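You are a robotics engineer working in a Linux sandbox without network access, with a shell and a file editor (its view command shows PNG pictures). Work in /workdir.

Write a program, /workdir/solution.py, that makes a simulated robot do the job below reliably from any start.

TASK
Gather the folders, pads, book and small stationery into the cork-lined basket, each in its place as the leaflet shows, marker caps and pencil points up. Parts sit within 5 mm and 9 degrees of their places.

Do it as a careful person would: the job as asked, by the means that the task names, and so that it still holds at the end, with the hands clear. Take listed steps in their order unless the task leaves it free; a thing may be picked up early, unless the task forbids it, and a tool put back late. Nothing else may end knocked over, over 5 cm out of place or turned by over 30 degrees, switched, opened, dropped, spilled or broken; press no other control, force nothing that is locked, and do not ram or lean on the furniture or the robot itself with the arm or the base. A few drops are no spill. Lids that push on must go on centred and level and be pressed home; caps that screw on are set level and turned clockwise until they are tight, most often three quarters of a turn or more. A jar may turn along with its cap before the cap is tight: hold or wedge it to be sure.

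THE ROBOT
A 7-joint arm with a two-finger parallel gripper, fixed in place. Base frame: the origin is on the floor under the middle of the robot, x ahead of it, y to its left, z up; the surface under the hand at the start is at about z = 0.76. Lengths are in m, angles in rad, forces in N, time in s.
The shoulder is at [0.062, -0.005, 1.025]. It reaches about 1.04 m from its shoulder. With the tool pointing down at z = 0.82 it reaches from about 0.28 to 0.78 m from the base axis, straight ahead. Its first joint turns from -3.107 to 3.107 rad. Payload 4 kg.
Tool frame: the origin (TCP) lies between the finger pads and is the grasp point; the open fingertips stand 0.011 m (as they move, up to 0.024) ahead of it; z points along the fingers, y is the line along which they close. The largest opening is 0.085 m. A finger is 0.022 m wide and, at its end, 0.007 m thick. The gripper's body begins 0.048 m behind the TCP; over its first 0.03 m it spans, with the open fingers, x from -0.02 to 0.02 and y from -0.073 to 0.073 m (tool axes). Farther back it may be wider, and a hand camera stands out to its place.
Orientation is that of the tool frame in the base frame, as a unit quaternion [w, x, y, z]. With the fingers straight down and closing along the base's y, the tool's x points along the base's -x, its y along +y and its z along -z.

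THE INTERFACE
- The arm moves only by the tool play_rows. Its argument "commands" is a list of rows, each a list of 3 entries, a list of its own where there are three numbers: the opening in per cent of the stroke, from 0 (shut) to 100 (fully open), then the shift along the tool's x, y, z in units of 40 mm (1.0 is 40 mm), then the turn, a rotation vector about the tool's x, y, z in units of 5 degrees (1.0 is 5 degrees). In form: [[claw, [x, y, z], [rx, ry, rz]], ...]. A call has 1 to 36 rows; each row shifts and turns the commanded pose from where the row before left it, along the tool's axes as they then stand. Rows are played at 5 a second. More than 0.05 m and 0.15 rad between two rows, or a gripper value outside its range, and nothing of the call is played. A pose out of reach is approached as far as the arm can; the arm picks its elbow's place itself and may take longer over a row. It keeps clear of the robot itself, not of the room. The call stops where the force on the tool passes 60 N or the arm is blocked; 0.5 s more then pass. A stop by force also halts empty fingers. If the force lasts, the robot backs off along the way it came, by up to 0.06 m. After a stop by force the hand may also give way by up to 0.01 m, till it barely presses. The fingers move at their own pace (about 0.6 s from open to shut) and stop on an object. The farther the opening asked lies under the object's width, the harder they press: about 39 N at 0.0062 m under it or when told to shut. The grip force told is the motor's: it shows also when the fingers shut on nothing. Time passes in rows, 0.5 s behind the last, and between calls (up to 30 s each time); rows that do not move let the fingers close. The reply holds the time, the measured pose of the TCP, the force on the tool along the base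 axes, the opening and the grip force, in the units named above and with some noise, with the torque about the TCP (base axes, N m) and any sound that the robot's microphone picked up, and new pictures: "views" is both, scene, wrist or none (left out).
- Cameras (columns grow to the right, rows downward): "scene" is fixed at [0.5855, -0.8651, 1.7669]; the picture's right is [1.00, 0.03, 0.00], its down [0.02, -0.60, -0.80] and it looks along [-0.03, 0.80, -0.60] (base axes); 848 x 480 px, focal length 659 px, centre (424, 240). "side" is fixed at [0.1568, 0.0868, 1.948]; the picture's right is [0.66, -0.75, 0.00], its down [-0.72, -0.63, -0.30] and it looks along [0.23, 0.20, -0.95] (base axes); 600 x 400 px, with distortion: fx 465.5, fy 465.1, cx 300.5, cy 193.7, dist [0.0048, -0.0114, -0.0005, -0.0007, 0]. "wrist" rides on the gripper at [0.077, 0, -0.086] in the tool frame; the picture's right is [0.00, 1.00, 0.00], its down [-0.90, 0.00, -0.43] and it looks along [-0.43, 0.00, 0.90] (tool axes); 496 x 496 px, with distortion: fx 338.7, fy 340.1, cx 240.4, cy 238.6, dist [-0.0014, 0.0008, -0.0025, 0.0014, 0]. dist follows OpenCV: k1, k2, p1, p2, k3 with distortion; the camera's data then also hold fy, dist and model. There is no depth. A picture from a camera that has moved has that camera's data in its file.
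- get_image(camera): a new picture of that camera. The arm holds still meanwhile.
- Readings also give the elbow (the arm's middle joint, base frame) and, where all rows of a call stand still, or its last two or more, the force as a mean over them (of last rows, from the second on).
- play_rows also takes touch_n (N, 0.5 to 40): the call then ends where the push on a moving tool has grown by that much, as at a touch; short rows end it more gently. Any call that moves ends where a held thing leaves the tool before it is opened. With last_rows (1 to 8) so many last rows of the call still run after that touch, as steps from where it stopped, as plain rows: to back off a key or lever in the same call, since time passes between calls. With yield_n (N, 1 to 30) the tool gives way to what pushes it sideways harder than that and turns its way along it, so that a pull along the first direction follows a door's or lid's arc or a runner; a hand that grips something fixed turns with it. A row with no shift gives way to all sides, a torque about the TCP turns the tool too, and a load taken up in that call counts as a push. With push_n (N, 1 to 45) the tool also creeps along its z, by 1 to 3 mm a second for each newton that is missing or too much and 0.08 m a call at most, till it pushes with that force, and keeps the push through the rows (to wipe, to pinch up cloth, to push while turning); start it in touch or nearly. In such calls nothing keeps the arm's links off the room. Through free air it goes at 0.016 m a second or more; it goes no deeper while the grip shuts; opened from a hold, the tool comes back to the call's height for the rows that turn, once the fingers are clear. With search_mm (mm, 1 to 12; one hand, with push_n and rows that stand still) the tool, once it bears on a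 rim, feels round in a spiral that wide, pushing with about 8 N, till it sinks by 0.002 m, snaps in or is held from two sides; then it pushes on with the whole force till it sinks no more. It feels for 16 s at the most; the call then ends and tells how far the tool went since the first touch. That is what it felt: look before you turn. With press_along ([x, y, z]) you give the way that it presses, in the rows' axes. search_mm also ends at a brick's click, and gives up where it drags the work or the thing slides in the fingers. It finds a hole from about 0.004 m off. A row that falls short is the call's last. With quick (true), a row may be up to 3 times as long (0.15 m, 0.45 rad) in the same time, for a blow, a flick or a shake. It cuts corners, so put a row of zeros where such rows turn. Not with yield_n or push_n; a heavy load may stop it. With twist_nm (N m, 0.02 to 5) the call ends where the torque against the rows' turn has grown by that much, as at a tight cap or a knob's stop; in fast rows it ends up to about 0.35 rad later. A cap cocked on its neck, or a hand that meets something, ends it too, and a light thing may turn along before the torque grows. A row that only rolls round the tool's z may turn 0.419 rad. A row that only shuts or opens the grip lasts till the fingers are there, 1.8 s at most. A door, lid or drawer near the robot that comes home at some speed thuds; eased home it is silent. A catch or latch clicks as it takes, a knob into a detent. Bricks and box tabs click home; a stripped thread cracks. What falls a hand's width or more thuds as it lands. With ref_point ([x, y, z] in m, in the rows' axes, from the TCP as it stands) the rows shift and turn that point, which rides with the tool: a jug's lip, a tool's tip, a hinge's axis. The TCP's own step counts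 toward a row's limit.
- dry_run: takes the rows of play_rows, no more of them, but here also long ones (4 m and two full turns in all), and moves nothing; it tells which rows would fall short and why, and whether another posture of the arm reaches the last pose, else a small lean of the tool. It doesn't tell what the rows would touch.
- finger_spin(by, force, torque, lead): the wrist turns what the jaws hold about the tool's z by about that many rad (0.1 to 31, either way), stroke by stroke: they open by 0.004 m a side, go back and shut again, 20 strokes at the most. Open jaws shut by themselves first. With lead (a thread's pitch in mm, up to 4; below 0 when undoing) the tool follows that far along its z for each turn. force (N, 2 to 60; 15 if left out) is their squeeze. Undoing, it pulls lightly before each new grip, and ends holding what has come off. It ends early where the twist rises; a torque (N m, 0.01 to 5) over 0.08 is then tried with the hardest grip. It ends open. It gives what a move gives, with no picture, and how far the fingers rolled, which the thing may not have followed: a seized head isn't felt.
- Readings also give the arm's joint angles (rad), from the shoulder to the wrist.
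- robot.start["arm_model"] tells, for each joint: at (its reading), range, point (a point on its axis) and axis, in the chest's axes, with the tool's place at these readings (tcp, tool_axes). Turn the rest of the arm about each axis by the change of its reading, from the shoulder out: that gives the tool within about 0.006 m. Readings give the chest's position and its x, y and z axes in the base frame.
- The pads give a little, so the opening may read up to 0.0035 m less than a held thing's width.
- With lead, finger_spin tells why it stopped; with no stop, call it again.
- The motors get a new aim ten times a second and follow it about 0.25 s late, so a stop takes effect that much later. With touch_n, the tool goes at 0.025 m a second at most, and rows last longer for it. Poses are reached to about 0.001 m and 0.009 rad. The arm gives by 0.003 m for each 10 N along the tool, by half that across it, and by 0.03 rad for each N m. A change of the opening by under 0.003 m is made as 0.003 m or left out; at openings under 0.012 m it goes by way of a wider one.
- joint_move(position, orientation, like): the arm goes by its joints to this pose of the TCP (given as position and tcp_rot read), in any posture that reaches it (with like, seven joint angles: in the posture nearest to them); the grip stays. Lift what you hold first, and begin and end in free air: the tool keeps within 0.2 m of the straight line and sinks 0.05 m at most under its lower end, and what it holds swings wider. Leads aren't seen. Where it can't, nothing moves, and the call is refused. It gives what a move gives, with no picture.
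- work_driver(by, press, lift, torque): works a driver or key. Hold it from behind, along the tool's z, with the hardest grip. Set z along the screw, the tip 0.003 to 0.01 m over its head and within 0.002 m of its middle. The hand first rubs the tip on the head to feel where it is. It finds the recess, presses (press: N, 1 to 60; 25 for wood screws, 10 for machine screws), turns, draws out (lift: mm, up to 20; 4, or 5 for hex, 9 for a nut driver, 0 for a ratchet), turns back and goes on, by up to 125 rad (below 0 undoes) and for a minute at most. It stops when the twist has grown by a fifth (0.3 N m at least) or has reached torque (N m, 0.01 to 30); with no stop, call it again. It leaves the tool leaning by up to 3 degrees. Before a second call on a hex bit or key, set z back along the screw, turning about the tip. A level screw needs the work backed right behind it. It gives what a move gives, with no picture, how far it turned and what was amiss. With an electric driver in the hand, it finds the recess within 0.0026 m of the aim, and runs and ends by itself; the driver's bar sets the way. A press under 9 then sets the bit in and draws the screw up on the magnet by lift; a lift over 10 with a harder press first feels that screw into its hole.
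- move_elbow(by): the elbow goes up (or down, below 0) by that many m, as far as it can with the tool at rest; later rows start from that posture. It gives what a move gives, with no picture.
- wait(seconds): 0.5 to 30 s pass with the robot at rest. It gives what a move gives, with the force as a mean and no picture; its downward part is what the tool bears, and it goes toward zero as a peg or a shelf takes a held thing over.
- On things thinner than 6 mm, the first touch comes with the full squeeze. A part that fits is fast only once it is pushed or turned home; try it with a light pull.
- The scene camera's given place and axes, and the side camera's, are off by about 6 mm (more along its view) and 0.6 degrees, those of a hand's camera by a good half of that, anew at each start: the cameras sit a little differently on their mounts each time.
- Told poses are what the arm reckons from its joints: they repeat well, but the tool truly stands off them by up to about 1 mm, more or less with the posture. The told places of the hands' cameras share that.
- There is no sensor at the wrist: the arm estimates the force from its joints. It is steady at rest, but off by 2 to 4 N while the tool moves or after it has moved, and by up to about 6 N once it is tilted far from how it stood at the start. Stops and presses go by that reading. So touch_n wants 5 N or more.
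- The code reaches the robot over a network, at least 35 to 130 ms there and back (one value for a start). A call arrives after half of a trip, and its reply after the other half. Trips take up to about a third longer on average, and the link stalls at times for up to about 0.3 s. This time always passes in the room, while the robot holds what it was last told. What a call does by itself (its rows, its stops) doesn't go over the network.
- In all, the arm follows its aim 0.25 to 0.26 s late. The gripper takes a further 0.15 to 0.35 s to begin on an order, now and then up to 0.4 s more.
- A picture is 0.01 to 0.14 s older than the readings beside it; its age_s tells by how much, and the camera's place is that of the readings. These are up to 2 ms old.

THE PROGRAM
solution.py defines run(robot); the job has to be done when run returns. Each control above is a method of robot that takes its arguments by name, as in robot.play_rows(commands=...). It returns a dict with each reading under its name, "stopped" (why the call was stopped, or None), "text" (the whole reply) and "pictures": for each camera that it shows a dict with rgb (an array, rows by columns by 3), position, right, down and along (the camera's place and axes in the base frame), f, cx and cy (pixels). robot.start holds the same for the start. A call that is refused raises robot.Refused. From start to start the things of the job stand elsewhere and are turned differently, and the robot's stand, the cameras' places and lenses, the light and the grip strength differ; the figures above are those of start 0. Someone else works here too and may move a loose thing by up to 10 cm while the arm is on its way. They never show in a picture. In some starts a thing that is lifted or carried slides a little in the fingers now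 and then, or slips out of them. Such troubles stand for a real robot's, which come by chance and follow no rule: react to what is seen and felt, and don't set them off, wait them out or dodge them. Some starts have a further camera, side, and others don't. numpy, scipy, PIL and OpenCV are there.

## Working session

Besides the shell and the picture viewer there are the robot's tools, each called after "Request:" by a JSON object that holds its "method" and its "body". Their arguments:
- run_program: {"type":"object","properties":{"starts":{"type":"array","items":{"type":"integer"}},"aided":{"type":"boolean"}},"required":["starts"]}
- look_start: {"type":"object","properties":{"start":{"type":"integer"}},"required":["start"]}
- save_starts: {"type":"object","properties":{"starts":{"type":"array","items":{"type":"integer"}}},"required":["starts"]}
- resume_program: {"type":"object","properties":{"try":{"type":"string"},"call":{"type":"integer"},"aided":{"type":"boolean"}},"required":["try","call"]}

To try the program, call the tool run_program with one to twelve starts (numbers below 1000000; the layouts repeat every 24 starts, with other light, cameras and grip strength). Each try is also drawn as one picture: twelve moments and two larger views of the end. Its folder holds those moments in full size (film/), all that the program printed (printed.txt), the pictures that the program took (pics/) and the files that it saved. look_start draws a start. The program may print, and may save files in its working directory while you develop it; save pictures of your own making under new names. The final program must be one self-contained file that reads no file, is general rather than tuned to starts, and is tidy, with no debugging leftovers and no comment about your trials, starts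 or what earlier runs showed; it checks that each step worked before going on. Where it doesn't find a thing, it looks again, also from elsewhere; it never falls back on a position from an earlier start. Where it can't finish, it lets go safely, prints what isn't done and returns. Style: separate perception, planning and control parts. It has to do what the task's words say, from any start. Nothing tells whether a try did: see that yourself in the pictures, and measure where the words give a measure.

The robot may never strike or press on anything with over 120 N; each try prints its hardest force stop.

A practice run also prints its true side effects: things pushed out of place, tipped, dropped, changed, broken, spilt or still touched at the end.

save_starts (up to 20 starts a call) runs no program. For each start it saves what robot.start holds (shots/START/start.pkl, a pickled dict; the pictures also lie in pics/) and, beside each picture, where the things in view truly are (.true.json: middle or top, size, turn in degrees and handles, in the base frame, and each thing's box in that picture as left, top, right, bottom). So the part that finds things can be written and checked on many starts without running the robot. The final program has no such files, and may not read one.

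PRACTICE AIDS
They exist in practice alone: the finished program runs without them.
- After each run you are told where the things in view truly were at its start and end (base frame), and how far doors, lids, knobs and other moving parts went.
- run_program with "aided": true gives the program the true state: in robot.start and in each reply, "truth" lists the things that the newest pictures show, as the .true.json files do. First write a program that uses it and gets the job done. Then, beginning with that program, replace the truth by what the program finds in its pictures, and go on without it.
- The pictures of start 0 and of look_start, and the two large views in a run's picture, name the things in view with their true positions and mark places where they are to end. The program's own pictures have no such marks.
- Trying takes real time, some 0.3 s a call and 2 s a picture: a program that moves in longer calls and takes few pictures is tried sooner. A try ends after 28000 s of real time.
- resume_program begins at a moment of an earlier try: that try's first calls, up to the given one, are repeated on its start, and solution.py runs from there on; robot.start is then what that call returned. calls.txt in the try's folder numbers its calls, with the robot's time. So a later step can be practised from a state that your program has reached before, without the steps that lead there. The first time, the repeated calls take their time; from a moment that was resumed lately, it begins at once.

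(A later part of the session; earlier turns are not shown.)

```bash
cd /workdir; ls; ls dev dev/src; wc -l dev/src/*.py solution.py; cat /tmp/ja.txt | tail -60; cat dev/jit.py
```

```text
dev
pics
runs
shots
solution.py
start0
dev:
a.png
all.py
b.png
build.py
c.png
cal.pkl
cmp.py
dist.py
edit.py
env.py
final.py
follow.py
geo.py
jit.py
kins.pkl
lib0.py
m1.py
m1c.py
m2.py
mont.py
p_survey.py
pairs.py
rec.py
scenes.pkl
shapefit.py
show.py
src
src_v1
src_v2
sum.py
t1.py
t10.py
t11.py
t12.py
t13.py
t14.py
t15.py
t16.py
t17.py
t18.py
t19.py
t2.py
t20.py
t21.py
t22.py
t23.py
t24.py
t25.py
t26.py
t27.py
t28.py
t3.py
t4.py
t5.py
t6.py
t7.py
t7v.py
t8.py
t9.py
when.py
z_0_scene.png
z_4_scene.png
z_4_side.png

dev/src:
a_geometry.py
b_robot.py
c1_shapes.py
c2_things.py
d1_views.py
d2_fits.py
d3_scene.py
e_planning.py
f_control.py
g_scout.py
h_handler.py
i_job.py
   174 dev/src/a_geometry.py
   152 dev/src/b_robot.py
   165 dev/src/c1_shapes.py
   160 dev/src/c2_things.py
    73 dev/src/d1_views.py
   152 dev/src/d2_fits.py
   259 dev/src/d3_scene.py
   405 dev/src/e_planning.py
   181 dev/src/f_control.py
   148 dev/src/g_scout.py
   197 dev/src/h_handler.py
   125 dev/src/i_job.py
  2230 solution.py
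  4421 total
104 34s 
109 259s payroll folder NO PLAN 26s; blue steno pad NO PLAN 13s; yellow steno pad NO PLAN 8s; black notebook NO PLAN 6s; red notebook NO PLAN 4s; battery pack NO PLAN 6s; book NO PLAN 6s; left pencil NO PLAN 3s; right pencil NO PLAN 3s; red marker NO PLAN 4s; green marker NO PLAN 3s; blue marker NO PLAN 4s; yellow stapler NO PLAN 29s; red stapler NO PLAN 22s; teal charger NO PLAN 10s; grey charger NO PLAN 9s; glue stick NO PLAN 41s; pink cube NO PLAN 30s; staple box NO PLAN 17s
from env import *
S=pickle.load(open('/workdir/dev/scenes.pkl','rb'));K=pickle.load(open('/workdir/dev/kins.pkl','rb'))
def finish(sc):
    sc.ground=Delaunay([f[:2,3] for f in sc.at.values()]);return sc
def known(s):
    sc=Scene();sc.at={PART.get(n,n):f for n,f in S[s].items()};return Kinematics(K[s]),finish(sc)
def jittered(s):
    r=np.random.default_rng(s);U=r.uniform;k=Kinematics(K[s%11]);sc=Scene()
    B=upright(U(.43,.49),U(.29,.41),CORK_TOP,-45*DEG) if s%2 else upright(U(.49,.51),U(-.14,.04),CORK_TOP,-90*DEG);sc.at['basket']=B
    def put(thing,boxes,xs,ys,yaws,m):
        for _ in range(3000):
            f=upright(*carry(B,(U(*xs),U(*ys),0))[:2],TABLE,yaw_of(B)+U(*yaws)*DEG)
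            flat=lambda bs:Boxes([Box(pose((*b.frame[:2,3],0),b.frame[:3,:3]),b.size) if b.frame[2,2]>.99 or abs(b.frame[2,2])<.1 else b for b in bs])
            if flat([b.at(f) for b in boxes]).gap_to(flat(sc.boxes()))>m: sc.at[thing]=f;return f
        raise RuntimeError(thing)
    f=put('rack',FIXTURES['rack'],(-.42,-.355),(-.03,.09),(67,103),.003);sc.at.update({p:f@p.home for p in RACKED})
    f=put('pen rest',FIXTURES['pen rest'],(.31,.35),(-.03,.03),(75,105),.018);sc.at.update({p:f@p.home for p in PENS})
    put('leaflet',[solid('l',(-215,215),(-5,260),(0,50))],(.26,.45),(.14,.17),(-10,4),.0)
    for p in STEPS:
        if p.kind=='small': put(p,p.bodies,(-.22,.51),(-.21,.05),(0,360),.018)
    return k,finish(sc)
if __name__=='__main__':
  for s in map(int,sys.argv[1:]):
    k,sc=known(s) if s<100 else jittered(s);P=Planner(k,sc)
    tool=next(P.outlooks(sc.at['basket'][:3,3],.45));q=k.posture(tool);op=FULL_OPENING;out=[];t0=time.time()
    for p in STEPS:
        for leg in range(3):
            t=time.time();a=P.choose(p,tool,q,op)
            if a is None: out.append('%s NO PLAN %.0fs'%(p.name,time.time()-t));break
            end=sc.at['basket']@a.spot.frame@a.grasp.tool;tool=end@pose(-Z*RETREAT);q=P.follow([tool],k.posture(end));op=a.grasp.ajar
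            g=a.grasp.tool;tip=carry(g,Z*fingertip(a.grasp.width))
            msg='%s %.1f (g%.1f t%.1f s%.1f)'%(p.name,a.cost,a.grasp.cost,a.take.cost,a.spot.cost)
            if len(sys.argv)==2: print(msg,'tilt %.0f tip x%.0f bite %.0f short %.0f lean %.1f %.0fs'%(np.degrees(np.arccos(-g[2,2])),tip[0]*1000,(p.size[2]-tip[2])*1000,(a.spot.frame[2,3]+p.depth)*1000,np.degrees(np.arccos(min(1,a.spot.frame[2,2]))),time.time()-t))
            if not a.spot.final: out.append('DETOUR '+msg+' %.0fs'%(time.time()-t));sc.at[p]=sc.at['basket']@a.spot.frame;continue
            if a.cost>10 or leg: out.append(msg)
            break
        sc.put_in(p)
    print(s,'%.0fs'%(time.time()-t0),'; '.join(out),flush=True)
```

```bash
cd /workdir; cat dev/src/e_planning.py
```

```text
# ======================================================================================
# Planning
# ======================================================================================

ROOM = [
    Box.spanning((-1, 2), (-2, 2), (0, TABLE), "table"),
    Box.spanning((-0.02, 0.14), (-0.08, 0.08), (0, 1.12), "robot"),
    *MAST,
]
UNSEEN = Box.spanning((-1, 2), (-2, 2), (0, TABLE + 0.27), "unseen")  # as high as the tallest thing of the job
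STAND_OFF = 0.075  # from where a part is looked at before it is grasped
HOVER = 0.012  # of a part's foot over the cork
RETREAT = 0.055
NARROW = 0.0125  # the least opening to which the fingers go directly
BERTH = 0.018  # kept round the hand and its load while the arm swings
COSTLY = 14  # a plan that costs more is worth a detour


@dataclass
class Grasp:
    tool: np.ndarray  # in the part's frame
    width: float
    cost: float

    @property
    def wide(self):
        return min(self.width + 0.014, FULL_OPENING)

    @property
    def ajar(self):
        return max(self.width + 0.005, NARROW)


@dataclass
class Take:
    tool: np.ndarray  # in the part's frame, before the fingers close
    lift: float
    cost: float


@dataclass
class Spot:
    frame: np.ndarray  # the part's pose when it is let go, in the basket's frame
    rise: float  # how far above that it is held before it is lowered
    cost: float
    final: bool = True
    bow: float = 0.0  # how far the hand leans forward above a far spot, to keep the wrist within reach

    def raised(self, height):
        return shifted(self.frame, Z * height) @ turn(X * self.bow * height / self.rise)

    def withdrawn(self, grasp, length):
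        """The tool's pose as it backs away from the part."""
        tool = self.frame @ grasp.tool @ pose(-Z * length)
        return pose(tool[:3, 3], rot(X * self.bow * length / RETREAT) @ tool[:3, :3])


@dataclass
class Plan:
    grasp: Grasp
    take: Take
    spot: Spot

    @property
    def cost(self):
        return self.grasp.cost + self.take.cost + self.spot.cost


def by_cost(options):
    return sorted(options, key=lambda option: option.cost)


def cheapest(options, extra_cost):
    """The best of the options once each one's extra cost is added; None if that is infinite for all."""
    best, bound = None, np.inf
    for option in by_cost(options):
        if option.cost >= bound:
            break
        cost = option.cost + extra_cost(option)
        if cost < bound:
            best, bound = replace(option, cost=cost), cost
    return best


def tipped(towards, degrees, start=-Z):
    return start * np.cos(degrees * DEG) + towards * np.sin(degrees * DEG)


def make_grasp(tip, approach, camera_side, width, cost):
    """The grasp with the fingertips at a point, pointing one way, with the camera towards the given side."""
    across = unit(camera_side - approach * (approach @ camera_side))
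    axes = np.array([across, np.cross(approach, across), approach]).T
    return Grasp(pose(tip - approach * fingertip(width), axes), width, cost)


def top_grasp(part, side, tilt, bite, width, cost, offset=0.0):
    approach = tipped(side, tilt)
    return make_grasp(X * offset + Z * (part.size[2] - bite / 2) + approach * bite / 2, approach, side, width, cost)


def flat_grasps(part):
    """By the top edge, if possible above the centre of mass, where gravity does not turn the part."""
    options = itertools.product((1, -1), range(-50, 51, 10), (0.024, 0.018, 0.013), (0, 0.04, -0.04, 0.08, -0.08))
    for side, tilt, bite, offset in options:
        if abs(offset) < part.size[0] / 2 - 0.012:
            cost = abs(tilt - 5) / 15 + (0.024 - bite) * 300 + (side < 0) + abs(offset) * 100
            yield top_grasp(part, side * X, tilt, bite, part.size[1], cost, offset)


def sighting_grasps(part, grasp):
    """Grasps on a flat part that the hand can slide to from this one, with the camera out beyond the part's end."""
    side, end = np.sign(grasp.tool[0, 0]), part.size[0] / 2
    for tilt, bite in itertools.product(range(-30, 21, 10), (0.024, 0.018, 0.013)):
        centred = top_grasp(part, side * X, tilt, bite, grasp.width, abs(tilt) / 15 + (0.024 - bite) * 200)
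        offset = side * (end + 0.03) - (centred.tool @ CAMERA_MOUNT)[0, 3]
        if abs(offset) < end - 0.024:
            yield replace(centred, tool=shifted(centred.tool, X * offset))


def pack_grasps(part):
    """By the blister's sides, in front of the card; or else across blister and card."""
    for side, tilt in itertools.product((-1, 1), range(15, 61, 5)):
        tip = Y * (0.005 - 0.011 * np.cos(tilt * DEG)) + Z * (part.depth + 0.003 + 0.011 * np.sin(tilt * DEG))
        yield make_grasp(tip, tipped(Y, tilt), side * Y, part.bodies[1].size[0], abs(tilt - 30) / 15 + (side > 0))
    for end, side, tilt in itertools.product((-1, 1), (-1, 1), range(5, 66, 10)):
        tip, cost = X * end * 0.012 * min(1, tilt / 45) + Z * 0.042, 3 + abs(tilt - 45) / 25 + (side < 0)
        yield make_grasp(tip, tipped(-end * X, tilt), -side * end * X, part.size[1], cost)


def pen_grasps(part):
    """Across, with the camera over the end that goes up."""
    options = itertools.product(range(0, 36, 5), ((0.02, 0), (0.059, 2)), (7.5, 4.5, 2))
    for tilt, (along, cost), bite in options:
        approach = tipped(-Z, tilt, X)
        tip = Z * (part.size[2] / 2 + along) + approach * bite * MM
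        yield make_grasp(tip, approach, Z, part.size[1], cost + abs(tilt - 25) / 10 + (7.5 - bite) * 1.5)


def small_grasps(part):
    """From above, across the thickness or along the width; at a slant for a part that has fallen over."""
    width, thickness, height = part.size
    ways = [(X, thickness, 0)] + ([(Y, width, 4)] if thickness < width < FULL_OPENING - 0.012 else [])
    for (axis, span, cost), side in itertools.product(ways, (1, -1) if part.turns == 1 else (1,)):
        for tilt, bite in itertools.product(range(-30, 31, 10), (0.025, 0.02, 0.016, 0.013)):
            if bite >= 0.02 or not cost:
                yield top_grasp(part, side * axis, tilt, bite, span, cost + abs(tilt) / 15 + (0.025 - bite) * 200)
        for tilt in (-60, -45, 45, 60):
            approach = tipped(side * axis, tilt)
            yield make_grasp(Z * (height - 0.014) + approach * 2 * MM, approach, side * axis, span, cost + 6)


def grasps(part):
    """The ways to hold a part that keep it clear of the palm."""
    found = {"flat": flat_grasps, "pack": pack_grasps, "pen": pen_grasps, "small": small_grasps}[part.kind](part)
    bodies = Boxes(part.bodies)
    return [grasp for grasp in found if Boxes(hand_boxes(grasp.width)[12:]).gap_to(bodies, grasp.tool) > 3 * MM]


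def spins(part):
    """The turns about its z that leave a part looking the same."""
    return [turn(Z * angle) for angle in np.linspace(0, 2 * np.pi, part.turns or 24, endpoint=False)]


def takes(part, frame, grasp, lift):
    """The ways to get a grasp on a part that rests at a pose.

    The hand may lean sideways a little on a loose part: the part then turns to lie flat between the pads.
    """
    if not part.turns and frame[2, 2] < 0.9:
        down = frame[:3, :3].T @ -Z
        rolls = np.array([0, 10, -10, 20, -20]) * DEG
        return [Take(turn(Z * (np.arctan2(down[1], down[0]) + roll)) @ grasp.tool, lift, abs(roll) * 6) for roll in rolls]
    contact = pose(Z * (fingertip(grasp.width) - 5 * MM))
    rolls = np.array([0, 7, -7, 14, -14] if part.kind == "small" and part.turns else [0]) * DEG
    return [Take(spin @ grasp.tool @ contact @ turn(X * roll) @ inverse(contact), lift, abs(roll) * 20)
            for roll in rolls for spin in spins(part)]


def seatings(part):
    """The spots in its pocket at which a part may be let go: seated, a little short, or leaning forward."""
    found = []
    for short in np.array([0, 2, 4, 6, 9, 12, 15, 18]) * MM:
        if part.depth - short >= (0.005 if part.kind == "small" else 0.02):
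            found.append((short * 200, pose(Z * short)))
            if part.kind == "flat":
                found.append((short * 200 + 0.4, pose(Z * short, rot(X * 0.5 * DEG))))
    if part.turns == 1 and part.kind != "flat":
        for lean, sunk in itertools.product(np.arange(4, 25, 2) * DEG, np.array([16, 13, 10, 8, 6.5, 5, 4]) * MM):
            fits = part.size[1] * np.cos(lean) + sunk * np.tan(lean) < part.mouth[3] - 2 * MM
            if fits and part.depth / 3 < sunk < part.depth:
                foot = Y * sunk * np.tan(lean) / 2 + Z * (part.depth - sunk + part.size[1] / 2 * np.sin(lean))
                found.append((lean / DEG / 6 + (part.depth - sunk) * 300, pose(foot, rot(X * lean))))
    spots = [Spot(part.seat @ end @ spin, HOVER + part.depth - end[2, 3], cost)
             for cost, end in found for spin in spins(part)]
    if part.kind == "flat":
        spots += [replace(spot, cost=spot.cost + bow / 2, bow=bow * DEG) for spot in spots[:6] for bow in (2.5, 5)]
    return spots


class Planner:
    """Chooses grasps and ways that keep the arm, the hand and its load clear of everything known."""

    LIFTS = {"rack": 0.045, "pen rest": 0.03, None: 0.03}

    def __init__(self, kinematics, scene):
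        self.kinematics, self.scene = kinematics, scene

    def obstacles(self, without=()):
        return Boxes(ROOM + self.scene.boxes(without) + ([UNSEEN] if self.scene.ground is None else []))

    def follow(self, poses, joints):
        """The joint angles at the end of a path of poses, or None if it leaves the arm's reach."""
        for tool in poses:
            joints = self.kinematics.solve(tool, joints) if joints is not None else None
        return joints

    def station_cost(self, tools, hand, obstacles):
        """What it costs to go through these poses, for narrow gaps and a strained arm; infinite if impossible."""
        room = Boxes.WIDE
        for tool in tools:
            room = min(room, hand.gap_to(obstacles, tool))
            if room < 0.5 * MM:
                return np.inf
        joints = self.kinematics.posture(tools[0])
        strain = 0
        for tool in tools:
            joints = self.follow([tool], joints)
            if joints is None:
                return np.inf
            room = min(room, self.kinematics.clearance(joints, obstacles) - 0.01)
            strain = max(strain, self.kinematics.strain(joints))
        return np.inf if room < 0.5 * MM else strain + 8 * max(0, 1 - room / (5 * MM)) ** 2

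    def best_take(self, part, frame, grasp, lift, obstacles):
        hand = Boxes(hand_boxes(grasp.wide))

        def cost(take):
            tool = frame @ take.tool
            backs = [tool @ pose(-Z * back) for back in (0, 0.02, 0.045, STAND_OFF)]
            return self.station_cost(backs + [shifted(tool, Z * lift / 2), shifted(tool, Z * lift)], hand, obstacles)

        return cheapest(takes(part, frame, grasp, lift), cost)

    def best_spot(self, grasp, spots, obstacles):
        hand = Boxes(hand_boxes(grasp.ajar))

        def cost(spot):
            tools = [spot.withdrawn(grasp, back) for back in (0, 0.02, RETREAT)]
            tools += [spot.raised(spot.rise / k) @ grasp.tool for k in (2, 1)]
            return self.station_cost(self.scene.at["basket"] @ np.array(tools), hand, obstacles)

        return cheapest(spots, cost)

    def plans(self, part, frame, candidates, spots):
        """Ways to take a part from a pose to one of the spots, the best first."""
        obstacles, found = self.obstacles(without=[part]), []
        lift = self.LIFTS[self.scene.holder(part)]
        for grasp in by_cost(candidates):
            found = by_cost(found)
            while found and found[0].cost <= grasp.cost:
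                yield found.pop(0)
            take = self.best_take(part, frame, grasp, lift, obstacles)
            spot = take and self.best_spot(grasp, spots, obstacles)
            if spot:
                found.append(Plan(grasp, take, spot))
        yield from by_cost(found)

    def detours(self, part):
        """Ways to put a part down where it can be taken better than where it is, at the cost of both legs."""
        if part.kind == "flat" or self.scene.holder(part) == "pen rest":
            return
        obstacles, frame = self.obstacles(without=[part]), self.scene.at[part]
        lift = self.LIFTS[self.scene.holder(part)]
        firsts = [grasp for grasp in by_cost(grasps(part)) if self.best_take(part, frame, grasp, lift, obstacles)]
        seated = [(grasp, self.best_spot(grasp, seatings(part), obstacles)) for grasp in grasps(part)]
        lasts = by_cost(replace(grasp, cost=grasp.cost + spot.cost) for grasp, spot in seated if spot)[:6]
        for parking in self.parkings(part) if firsts else []:
            there = self.scene.at["basket"] @ parking.frame
            onward = ((grasp, self.best_take(part, there, grasp, self.LIFTS[None], obstacles)) for grasp in lasts)
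            cost = next((grasp.cost + take.cost for grasp, take in onward if take and take.cost < 2), None)
            if cost is not None:
                yield from itertools.islice(self.plans(part, frame, firsts[:12], [replace(parking, cost=cost)]), 1)

    def parkings(self, part):
        """Spots where a part can be put down: its own place in its holder, or clear ones on the table."""
        scene, to_basket = self.scene, inverse(self.scene.at["basket"])
        if part.kind in ("flat", "pen"):
            home = to_basket @ scene.at[part.holder] @ part.home
            return [Spot(home @ spin, self.LIFTS[part.holder], 0, final=False) for spin in spins(part)]
        ticks = np.arange(-0.6, 0.6, 0.02)
        points = np.array([(x, y, TABLE) for x in ticks for y in ticks]) + scene.at["basket"][:3, 3] * [1, 1, 0]
        points = points[scene.ground.find_simplex(points[:, :2]) >= 0]
        gaps = Boxes(ROOM[1:] + scene.boxes(without=[part])).distances(points).min(1) - part.size[0] / 2
        chosen = []
        for k in np.argsort(-gaps):
            if gaps[k] > 0.008 and all(np.linalg.norm(points[k] - other) > 0.035 for other in chosen):
                chosen.append(points[k])
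        return [Spot(to_basket @ upright(*point, yaw), HOVER, rank / 10, final=False)
                for rank, point in enumerate(chosen[:15]) for yaw in np.arange(0, 360, 30) * DEG]

    def choose(self, part, tool, joints, opening):
        """The best plan for a part that has free ways from where the arm is; None if there is none."""
        frame = self.scene.at[part]

        def first_open(plans):
            for plan in itertools.islice(plans, 40):
                grasping = frame @ plan.take.tool
                lifted, hold = shifted(grasping, Z * plan.take.lift), inverse(plan.grasp.tool)
                there = self.routes(tool, joints, grasping @ pose(-Z * STAND_OFF), (opening, plan.grasp.wide))
                onward = self.routes(lifted, None, self.hover(plan.spot, hold), (plan.grasp.width,) * 2, part, hold)
                if any(there) and any(onward):
                    return plan
            return None

        direct = first_open(self.plans(part, frame, grasps(part), seatings(part)))
        if direct and direct.cost < COSTLY:
            return direct
        detour = first_open(self.detours(part))
        return detour if detour and (not direct or detour.cost < direct.cost) else direct

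    def hover(self, spot, hold, lowered=0.0):
        """The tool's pose with the held part over a spot."""
        return self.scene.at["basket"] @ spot.raised(spot.rise - lowered) @ inverse(hold)

    def nudge(self, part):
        """The tool's pose with one fingertip on a leaning part's top, and the shift that sets the part upright.

        The farther a part leans, the farther its foot has slid the other way, and the top must get over the foot.
        """
        seat, top = self.scene.seat(part), carry(self.scene.at[part], Z * part.size[2])
        lean = self.scene.lean(part, self.scene.at[part])
        back = -lean - unit(lean) * max(0, np.linalg.norm(lean) - 6 * MM) / 2
        options = []
        for heading, tilt, aside in itertools.product(range(90, 450, 180 if part.kind == "flat" else 45),
                                                      (0, 8, -8, 16, -16, 24, -24), (0, -3, 3, -6, 6, -8, 8)):
            side = seat[:3, :3] @ rot(Z * heading * DEG) @ X
            touch = make_grasp(top, tipped(side, tilt), side, NARROW, abs(tilt) / 8 + abs(aside) / 3)
            options.append(replace(touch, tool=touch.tool @ pose((aside * MM, NARROW / 2 + 3.5 * MM, 0))))
        hand, obstacles = Boxes(hand_boxes(NARROW)), self.obstacles(without=[part])
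        best = cheapest(options, lambda option: self.station_cost(
            [shifted(option.tool, by) for by in (-MM * Z, back - MM * Z, back + 0.025 * Z, 0.025 * Z)], hand, obstacles))
        return (best.tool, back) if best else None

    def routes(self, start, joints, goal, openings, part=None, hold=None):
        """Ways to a pose, the lowest first: straight up, across by the joints, straight down.

        Each is the pose at which to leave off rising, and the joint angles there and at the end of the way
        across. The fingers change from one opening to the other at that end.
        """
        if self.follow([start], joints) is None:
            joints = self.kinematics.posture(start)
        goal_joints = self.kinematics.posture(goal)
        if joints is None or goal_joints is None:
            return
        load = [body.at(hold) for body in part.bodies] if part else []
        leaving, arriving = (Boxes(hand_boxes(opening) + load) for opening in openings)
        obstacles = self.obstacles(without=[part])
        for height in TABLE + np.array([0, 0.09, 0.13, 0.18, 0.22, 0.245, 0.265, 0.3, 0.36]):
            ends = [list(itertools.islice(self.raised(*end, height, obstacles), 2))
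                    for end in ((start, joints, leaving), (goal, goal_joints, arriving))]
            for (top, first), (_, last) in itertools.product(*ends):
                count = int(np.abs(last - first).max() / 0.04) + 2
                if all(self.is_free(q, leaving, obstacles) for q in np.linspace(first, last, count)):
                    yield top, first, last
                    break

    def is_free(self, joints, moving, obstacles):
        return (moving.gap_to(obstacles, self.kinematics.forward(joints)) > BERTH
                and self.kinematics.clearance(joints, obstacles) > BERTH and np.isfinite(self.kinematics.strain(joints)))

    def raised(self, tool, joints, moving, height, obstacles):
        """Poses and joints after rising till all is above a height; drawn in or out, or tipped, where need be."""
        if moving.lowest(tool) >= height:
            yield tool, joints
            return
        least = min(moving.gap_to(obstacles, tool) - 0.5 * MM, 3 * MM)
        inwards = unit((self.kinematics.shoulder - tool[:3, 3]) * [1, 1, 0])
        edgewise = unit(np.cross(tool[:3, 1], Z))
        edgewise *= np.sign(edgewise @ inwards)
        reaches = (0.05, 0.1, 0.15, 0.22, 0.3) if self.kinematics.stretch(tool) > 0.45 else (-0.06, -0.12)
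        pulls = [0 * Z] + [way * reach for reach in reaches for way in (inwards, edgewise)]
        for tip, pull in itertools.product(np.array([0, 12, 24]) * DEG, pulls):
            top = pose(tool[:3, 3] + pull, rot(np.cross(Z, edgewise) * tip) @ tool[:3, :3])
            top = shifted(top, Z * (height - moving.lowest(top)))
            if self.kinematics.stretch(top) < max(0.72, self.kinematics.stretch(tool)):
                path = subdivide(tool, top, 0.02, 0.1)
                if moving.gap_to(obstacles, top) > BERTH and all(moving.gap_to(obstacles, step) > least for step in path):
                    last = self.follow(path, joints)
                    if last is not None:
                        yield top, last

    def outlooks(self, target, distance, heading=None, tilt=0):
        """Tool poses from which the camera looks at a point, the nearest to what was asked first."""
        heading = np.arctan2(target[1], target[0]) if heading is None else heading
        options = itertools.product((1, 1.2, 0.85, 1.45), (0, -12, 12, -25, -38), (0, 30, -30, 70, -70))
        hand, obstacles = Boxes(hand_boxes(FULL_OPENING)), self.obstacles()
        for scale, more, aside in sorted(options, key=lambda o: abs(o[0] - 1) * 4 + abs(o[1]) / 15 + abs(o[2]) / 40):
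            side = rot(Z * (heading + aside * DEG)) @ X
            along, right = tipped(-side, tilt + more), np.cross(side, Z)
            camera = pose(target - along * distance * scale, np.array([right, np.cross(along, right), along]).T)
            tool = camera @ inverse(CAMERA_MOUNT)
            if hand.gap_to(obstacles, tool) > 0.02 and self.kinematics.posture(tool) is not None:
                yield tool
```

```bash
cd /workdir; cat dev/src/b_robot.py dev/src/f_control.py; cat dev/t20.py; ps aux | grep jit
```

```text
# ======================================================================================
# The robot's shape and kinematics
# ======================================================================================

FULL_OPENING = 0.0853
CAMERA_MOUNT = pose((0.077, 0, -0.086), rot(Y * -25.46 * DEG) @ rot(Z * 90 * DEG))
TOOL_DOWN = np.diag([1.0, -1.0, -1.0])  # fingers down, the camera towards +x
MAST = [
    Box.spanning((-0.092, -0.028), (0.128, 0.192), (0.7, 1.55), "mast"),
    Box.spanning((-0.13, 0.04), (0.06, 0.26), (1.52, 1.72), "head"),
]


def fingertip(opening):
    """How far the fingertips stand ahead of the TCP; they swing on links."""
    return np.sqrt(0.0575**2 - (opening / 2 - 0.0057) ** 2) - 0.033


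def hand_boxes(opening):
    """The gripper, its cameras and the wrist, in the tool frame."""
    tip, half = fingertip(opening), opening / 2
    swing = np.arcsin(0.037 / 0.0575) - np.arcsin((half - 0.0057) / 0.0575) - 0.12
    boxes = []
    for side in (-1, 1):
        knuckle = np.array([0, side * (half + 0.0255), tip - 0.051])
        crank = np.array([0, side * (0.0306 + 0.0317 * np.cos(swing)), -0.0835 + 0.0317 * np.sin(swing)])
        root = np.array([0, side * (half + 0.0075), tip - 0.0445])
        boxes += [
            Box.spanning((-0.011, 0.011), (side * half, side * (half + 0.0075)), (tip - 0.038, tip), "pad"),
            Box.bar((0, side * (half + 0.005), tip - 0.024), root + Y * side * 0.002, 0.022, 0.01, "finger"),
            Box.bar((0, side * (half + 0.009), tip - 0.031), knuckle, 0.027, 0.011, "finger"),
            Box.bar(knuckle, crank, 0.027, 0.013, "finger"),
            Box.bar((0, side * 0.0306, -0.0835), crank, 0.02, 0.014, "finger"),
            Box.bar((0, side * 0.0132, -0.0775), root, 0.039, 0.012, "finger"),
        ]
    return boxes + [
        Box.spanning((-0.031, 0.031), (-0.0425, 0.0425), (-0.11, -0.0635), "palm"),
        Box.spanning((-0.058, -0.03), (-0.021, 0.021), (-0.125, -0.075), "plug"),
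        Box.spanning((0.062, 0.105), (-0.016, 0.016), (-0.122, -0.079), "camera"),
        Box.spanning((0.03, 0.07), (-0.008, 0.008), (-0.135, -0.098), "camera"),
        Box.spanning((0.03, 0.084), (-0.05, 0.05), (-0.175, -0.136), "camera"),
        Box.spanning((-0.04, 0.04), (-0.04, 0.04), (-0.22, -0.1), "wrist"),
        Box.spanning((-0.05, 0.05), (-0.05, 0.05), (-0.355, -0.22), "wrist"),
    ]


class Kinematics:
    """The arm as turns about its joints' axes."""

    LIMIT_MARGIN = 0.06
    LINK_RADIUS = 0.055
    MAST_MARGIN = 0.03
    STRAIGHTEST_ELBOW = 0.2
    HAND_LENGTH = 0.31

    def __init__(self, start):
        model = start["arm_model"]
        chest = pose(start["chest position"], np.array(start["chest axes"]).T)
        self.zero = np.array(model["at"])
        self.axes = unit(model["axis"]) @ chest[:3, :3].T
        self.points = carry(chest, model["point"])
        self.tool = chest @ pose(model["tcp"], Rotation.from_matrix(np.array(model["tool_axes"]).T).as_matrix())
        self.low, self.high = (np.array(model["range"]) + [self.LIMIT_MARGIN, -self.LIMIT_MARGIN]).T
        self.low[3] = self.STRAIGHTEST_ELBOW
        self.shoulder = self.points[1]
        self.mast = Boxes(MAST)

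    def chain(self, joints):
        """The tool's pose, and a point on each joint's axis with that axis."""
        rotation, shift = np.eye(3), np.zeros(3)
        points, axes = np.empty((7, 3)), np.empty((7, 3))
        for k, change in enumerate(joints - self.zero):
            points[k], axes[k] = rotation @ self.points[k] + shift, rotation @ self.axes[k]
            rotation = rotation @ rot(self.axes[k] * change)
            shift = points[k] - rotation @ self.points[k]
        return pose(shift, rotation) @ self.tool, points, axes

    def forward(self, joints):
        return self.chain(joints)[0]

    def _wrist(self, tool):
        return tool[:3, 3] - self.HAND_LENGTH * tool[:3, 2] - self.shoulder

    def stretch(self, tool):
        """How far the wrist is from the shoulder."""
        return np.linalg.norm(self._wrist(tool))

    def posture(self, target):
        """Joint angles for a pose with the elbow up, or else swung a little aside; None if out of reach."""
        if not 0.2 < self.stretch(target) < 0.74:
            return None
        found = []
        for swivel in (0, 0.45, -0.45, 0.9, -0.9):
            joints = self._converge(target, self._first_guess(target, swivel), held=[2])
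            if joints is not None:
                joints[6] = wrap(joints[6])
                found.append((self.strain(joints), tuple(joints)))
                if min(found)[0] < 0.5:
                    break
        return np.array(min(found)[1]) if found and np.isfinite(min(found)[0]) else None

    def strain(self, joints):
        """A cost that grows towards the joints' limits, the robot's mast, a low elbow and a straight wrist."""
        room = np.minimum(joints - self.low, self.high - joints) / 0.25
        room = np.r_[room, (self.clearance(joints, self.mast) - self.MAST_MARGIN) / 0.02]
        if room.min() < 0:
            return np.inf
        return np.sum(np.maximum(0, 1 - room)) * 3 + abs(joints[2]) + max(0, 1 - abs(joints[5]) / 0.2)

    def solve(self, target, seed):
        """Joint angles for a pose, with the least change from the seed, as rows give them; None if out of reach."""
        joints = self._converge(target, np.array(seed, float))
        return joints if joints is not None and np.isfinite(self.strain(joints)) else None

    def _converge(self, target, joints, held=()):
        for _ in range(40):
            tool, points, axes = self.chain(joints)
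            spin = cv2.Rodrigues(target[:3, :3] @ tool[:3, :3].T)[0].ravel()
            error = np.r_[target[:3, 3] - tool[:3, 3], 0.3 * spin]
            if np.abs(error).max() < 2e-4:
                return joints
            jacobian = np.vstack([np.cross(axes, tool[:3, 3] - points).T, 0.3 * axes.T])
            jacobian[:, list(held)] = 0
            step = jacobian.T @ np.linalg.solve(jacobian @ jacobian.T + 1e-4 * np.eye(6), error)
            joints = joints + step * min(1, 0.5 / np.abs(step).max())
        return None

    def _first_guess(self, target, swivel):
        """Puts the wrist in its place, then turns its three joints, the first of them as little as can be."""
        wrist = self._wrist(target)
        joints = np.array([np.arctan2(wrist[1], wrist[0]), 0.4, swivel, 1.5, 0, 0, 0])
        for _ in range(8):
            _, points, axes = self.chain(joints)
            jacobian = np.cross(axes, points[5] - points).T[:, [0, 1, 3]]
            step = np.linalg.lstsq(jacobian, self.shoulder + wrist - points[5], rcond=1e-3)[0]
            joints[[0, 1, 3]] += np.clip(step, -0.5, 0.5)
        tool, _, axes = self.chain(joints)
        frame = np.array([np.cross(axes[5], axes[4]), axes[5], axes[4]]).T
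        change = frame.T @ target[:3, :3] @ tool[:3, :3].T @ frame
        first, bend, last = Rotation.from_matrix(change).as_euler("ZYZ")
        if abs(first) > np.pi / 2:
            first, bend, last = wrap(first + np.pi), -bend, wrap(last + np.pi)
        joints[4:] = first, bend, last * np.sign(axes[6] @ axes[4])
        return joints

    def clearance(self, joints, obstacles):
        """The gap between obstacles and the links from the middle of the upper arm to the wrist."""
        shoulder, elbow, wrist = self.chain(joints)[1][[1, 3, 5]]
        links = np.vstack([np.linspace((shoulder + elbow) / 2, elbow, 5), np.linspace(elbow, wrist, 8)])
        return obstacles.distances(links).min() - self.LINK_RADIUS


# ======================================================================================
# Control
# ======================================================================================

TOUCH = 8.0  # newtons


class Trouble(Exception):
    """A step did not go as planned."""


class OutOfReach(Trouble):
    """The arm could not get to a pose."""


class Arm:
    """Moves the tool along poses and keeps the latest readings."""

    ROWS_A_CALL = 36
    ROW_SHIFT, ROW_TURN = 0.04, 5 * DEG
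    STEADY, GENTLE, CREEP = (0.025, 0.075), (0.007, 0.03), (0.0015, 0.01)  # length and angle of a row

    def __init__(self, robot):
        self.robot = robot
        self.kinematics = Kinematics(robot.start)
        self.reading = robot.start
        self.aim = self.tool
        self.claw = 100.0
        self.holding = False

    @property
    def tool(self):
        w, x, y, z = self.reading["tcp_rot"]
        return pose(self.reading["position"], Rotation.from_quat([x, y, z, w]).as_matrix())

    @property
    def joints(self):
        return np.array(self.reading["joint angles"])

    @property
    def opening(self):
        return self.reading["grip_width"]

    def note(self, reading, aim):
        """Takes in the reply to a move. Returns why the arm stopped early, or None."""
        self.reading = reading
        self.aim = self.tool if reading["stopped"] else aim
        if self.holding and (self.opening < 2.5 * MM or "left the tool" in (reading["stopped"] or "")):
            self.holding = False
            raise Trouble("it slipped from the fingers")
        return reading["stopped"]

    def play(self, poses, **options):
        """Plays one call's worth of poses and a row at rest."""
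        rows, last = [], self.aim
        for following in poses + poses[-1:]:
            step = inverse(last) @ following
            rows.append([self.claw, (step[:3, 3] / self.ROW_SHIFT).tolist(), (rotvec(step) / self.ROW_TURN).tolist()])
            last = following
        return self.note(self.robot.play_rows(commands=rows, **options), last)

    def glide(self, path, pace=STEADY):
        """Follows a path through free air, easing in and out."""
        path = [self.aim] + list(path)
        spans = [max(np.divide(gap(a, b), pace)) for a, b in zip(path, path[1:])]
        marks = np.r_[0, np.cumsum(spans)]
        if marks[-1] < 0.01:
            return
        calls = int(np.ceil(marks[-1] / (self.ROWS_A_CALL - 4)))
        share = marks[-1] / calls
        count = int(np.ceil(share)) + 2
        speeds = np.minimum(np.minimum(np.arange(count) + 1, count - np.arange(count)) / 3, 1)
        for call in range(calls):
            poses = []
            for mark in share * (call + np.cumsum(speeds) / speeds.sum()):
                k = min(np.searchsorted(marks, mark, side="right") - 1, len(spans) - 1)
                poses.append(between(path[k], path[k + 1], min(1, (mark - marks[k]) / max(spans[k], 1e-9))))
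            if self.play(poses):
                raise Trouble("the arm was stopped")
            distance, angle = gap(self.tool, self.aim)
            if distance > 6 * MM or angle > 2 * DEG:
                self.aim = self.tool
                raise OutOfReach("the arm fell short of its path")

    def shift(self, by, pace=GENTLE):
        self.glide([shifted(self.aim, by)], pace)

    def feel(self, legs, touch=TOUCH):
        """Follows (pose, row length) legs until the tool meets something, and tells whether it did."""
        poses, batch = [], self.ROWS_A_CALL - 1
        for end, length in legs:
            poses += subdivide(poses[-1] if poses else self.aim, end, length, self.GENTLE[1])
        return any(self.play(poses[first:first + batch], touch_n=touch) for first in range(0, len(poses), batch))

    def swing(self, first, last):
        """Goes from one posture to another by the joints, or along the same way by rows where that is refused."""
        stages = np.linspace(first, last, int(np.abs(last - first)[:6].max() / 0.8) + 2)
        for before, after in zip(stages, stages[1:]):
            target = self.kinematics.forward(after)
            x, y, z, w = Rotation.from_matrix(target[:3, :3]).as_quat()
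            try:
                reply = self.robot.joint_move(position=target[:3, 3].tolist(), orientation=[w, x, y, z], like=after.tolist())
            except self.robot.Refused:
                self.glide([self.kinematics.forward(joints) for joints in np.linspace(before, after, 25)[1:]])
            else:
                if self.note(reply, target):
                    raise Trouble("the arm was stopped")

    def set_opening(self, opening):
        claw = float(np.clip(100 * opening / FULL_OPENING, 0, 100))
        self.holding = False
        if claw != self.claw:
            self.claw = claw
            self.play([self.aim])

    def grip(self, width):
        """Shuts the fingers and tells whether they hold something that wide."""
        self.set_opening(0)
        self.holding = abs(self.opening - width) < min(4.5 * MM, width / 2)
        return self.holding

    def picture(self):
        return self.robot.get_image(camera="wrist")["pictures"]["wrist"]


class Pilot:
    """Takes the hand about the scene along planned ways, and takes the pictures."""

    def __init__(self, arm, planner):
        self.arm, self.planner = arm, planner
        self.mount, self.gains = np.eye(4), (1, 1, 1)
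        self.load = self.hold = None  # the part in the hand, and its pose in the tool frame

    def look(self):
        view = View(self.arm.picture(), self.arm.opening, self.mount, self.gains)
        if self.load:
            view.leave_out([body.grown(2 * MM).at(self.hold) for body in self.load.bodies])
        self.arm.aim = view.tool
        return view

    def ways(self, goal, opening=None):
        openings = (self.arm.opening, self.arm.opening if opening is None else opening)
        return self.planner.routes(self.arm.aim, self.arm.joints, goal, openings, self.load, self.hold)

    def go_over(self, goal, opening=None):
        """Goes to where the way down to a pose begins, and sets the fingers there."""
        for tried in range(4):
            for top, first, last in itertools.islice(self.ways(goal, opening), tried, tried + 1):
                try:
                    self.arm.glide([top])
                    self.arm.swing(first, last)
                except OutOfReach:
                    trace("NOTE out of reach")  #DEV
                    continue
                if opening is not None:
                    self.arm.set_opening(opening)
                return
        raise Trouble("there is no free way")

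    def lower(self, goal):
        """Goes straight down to a pose and tells whether the way was free; if not, it backs off a little."""
        met = gap(self.arm.aim, goal)[0] > 0.5 * MM and self.arm.feel([(goal, 0.02)], 1.25 * TOUCH)
        if met:
            self.arm.shift(Z * HOVER)
        return not met

    def go(self, goal, opening=None):
        self.go_over(goal, opening)
        if not self.lower(goal):
            raise Trouble("the way down was not free")

    def view_of(self, target, distance, heading=None, tilt=0):
        """A view of a point, as a list that is empty if the arm finds no place to look from."""
        opening = None if self.load else FULL_OPENING
        for tool in itertools.islice(self.planner.outlooks(target, distance, heading, tilt), 6):
            if any(self.ways(tool, opening)):
                self.go(tool, opening)
                return [self.look()]
        return []


from jit import *
s=int(sys.argv[1]);k,sc=jittered(s);P=Planner(k,sc);p=PART[sys.argv[2]]
for q in STEPS:
    if q is p: break
    sc.put_in(q)
tool=next(P.outlooks(sc.at['basket'][:3,3],.45));q=k.posture(tool)
a=P.choose(p,tool,q,FULL_OPENING)
if a is None:
    ob=P.obstacles([p]);bx=ROOM+sc.boxes([p])
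    for pl in itertools.islice(P.plans(p,sc.at[p],grasps(p),seatings(p)),5): print('plan',pl.cost)
    sys.exit()
end=sc.at['basket']@a.spot.frame@a.grasp.tool;tool=end@pose(-Z*RETREAT);q=P.follow([tool],k.posture(end));sc.put_in(p)
print(a.cost,tool,q,k.strain(q),k.stretch(tool));ob=P.obstacles();bx=ROOM+sc.boxes();hb=hand_boxes(a.grasp.ajar);H=Boxes(hb)
print(worst(hb,bx,tool),k.clearance(q,ob))
for h in TABLE+np.array([0, 0.09, 0.13, 0.18, 0.22, 0.245, 0.265, 0.3, 0.36]):
    print(h,len(list(P.raised(tool,q,H,h,ob))))
for dz in np.arange(0,.25,.02):
    t=shifted(tool,Z*dz);q=P.follow([t],q);print('%.2f'%dz,worst(hb,bx,t),q)
agent     5649  0.0  0.0   4320  2644 ?        S    00:08   0:00 grep jit
```

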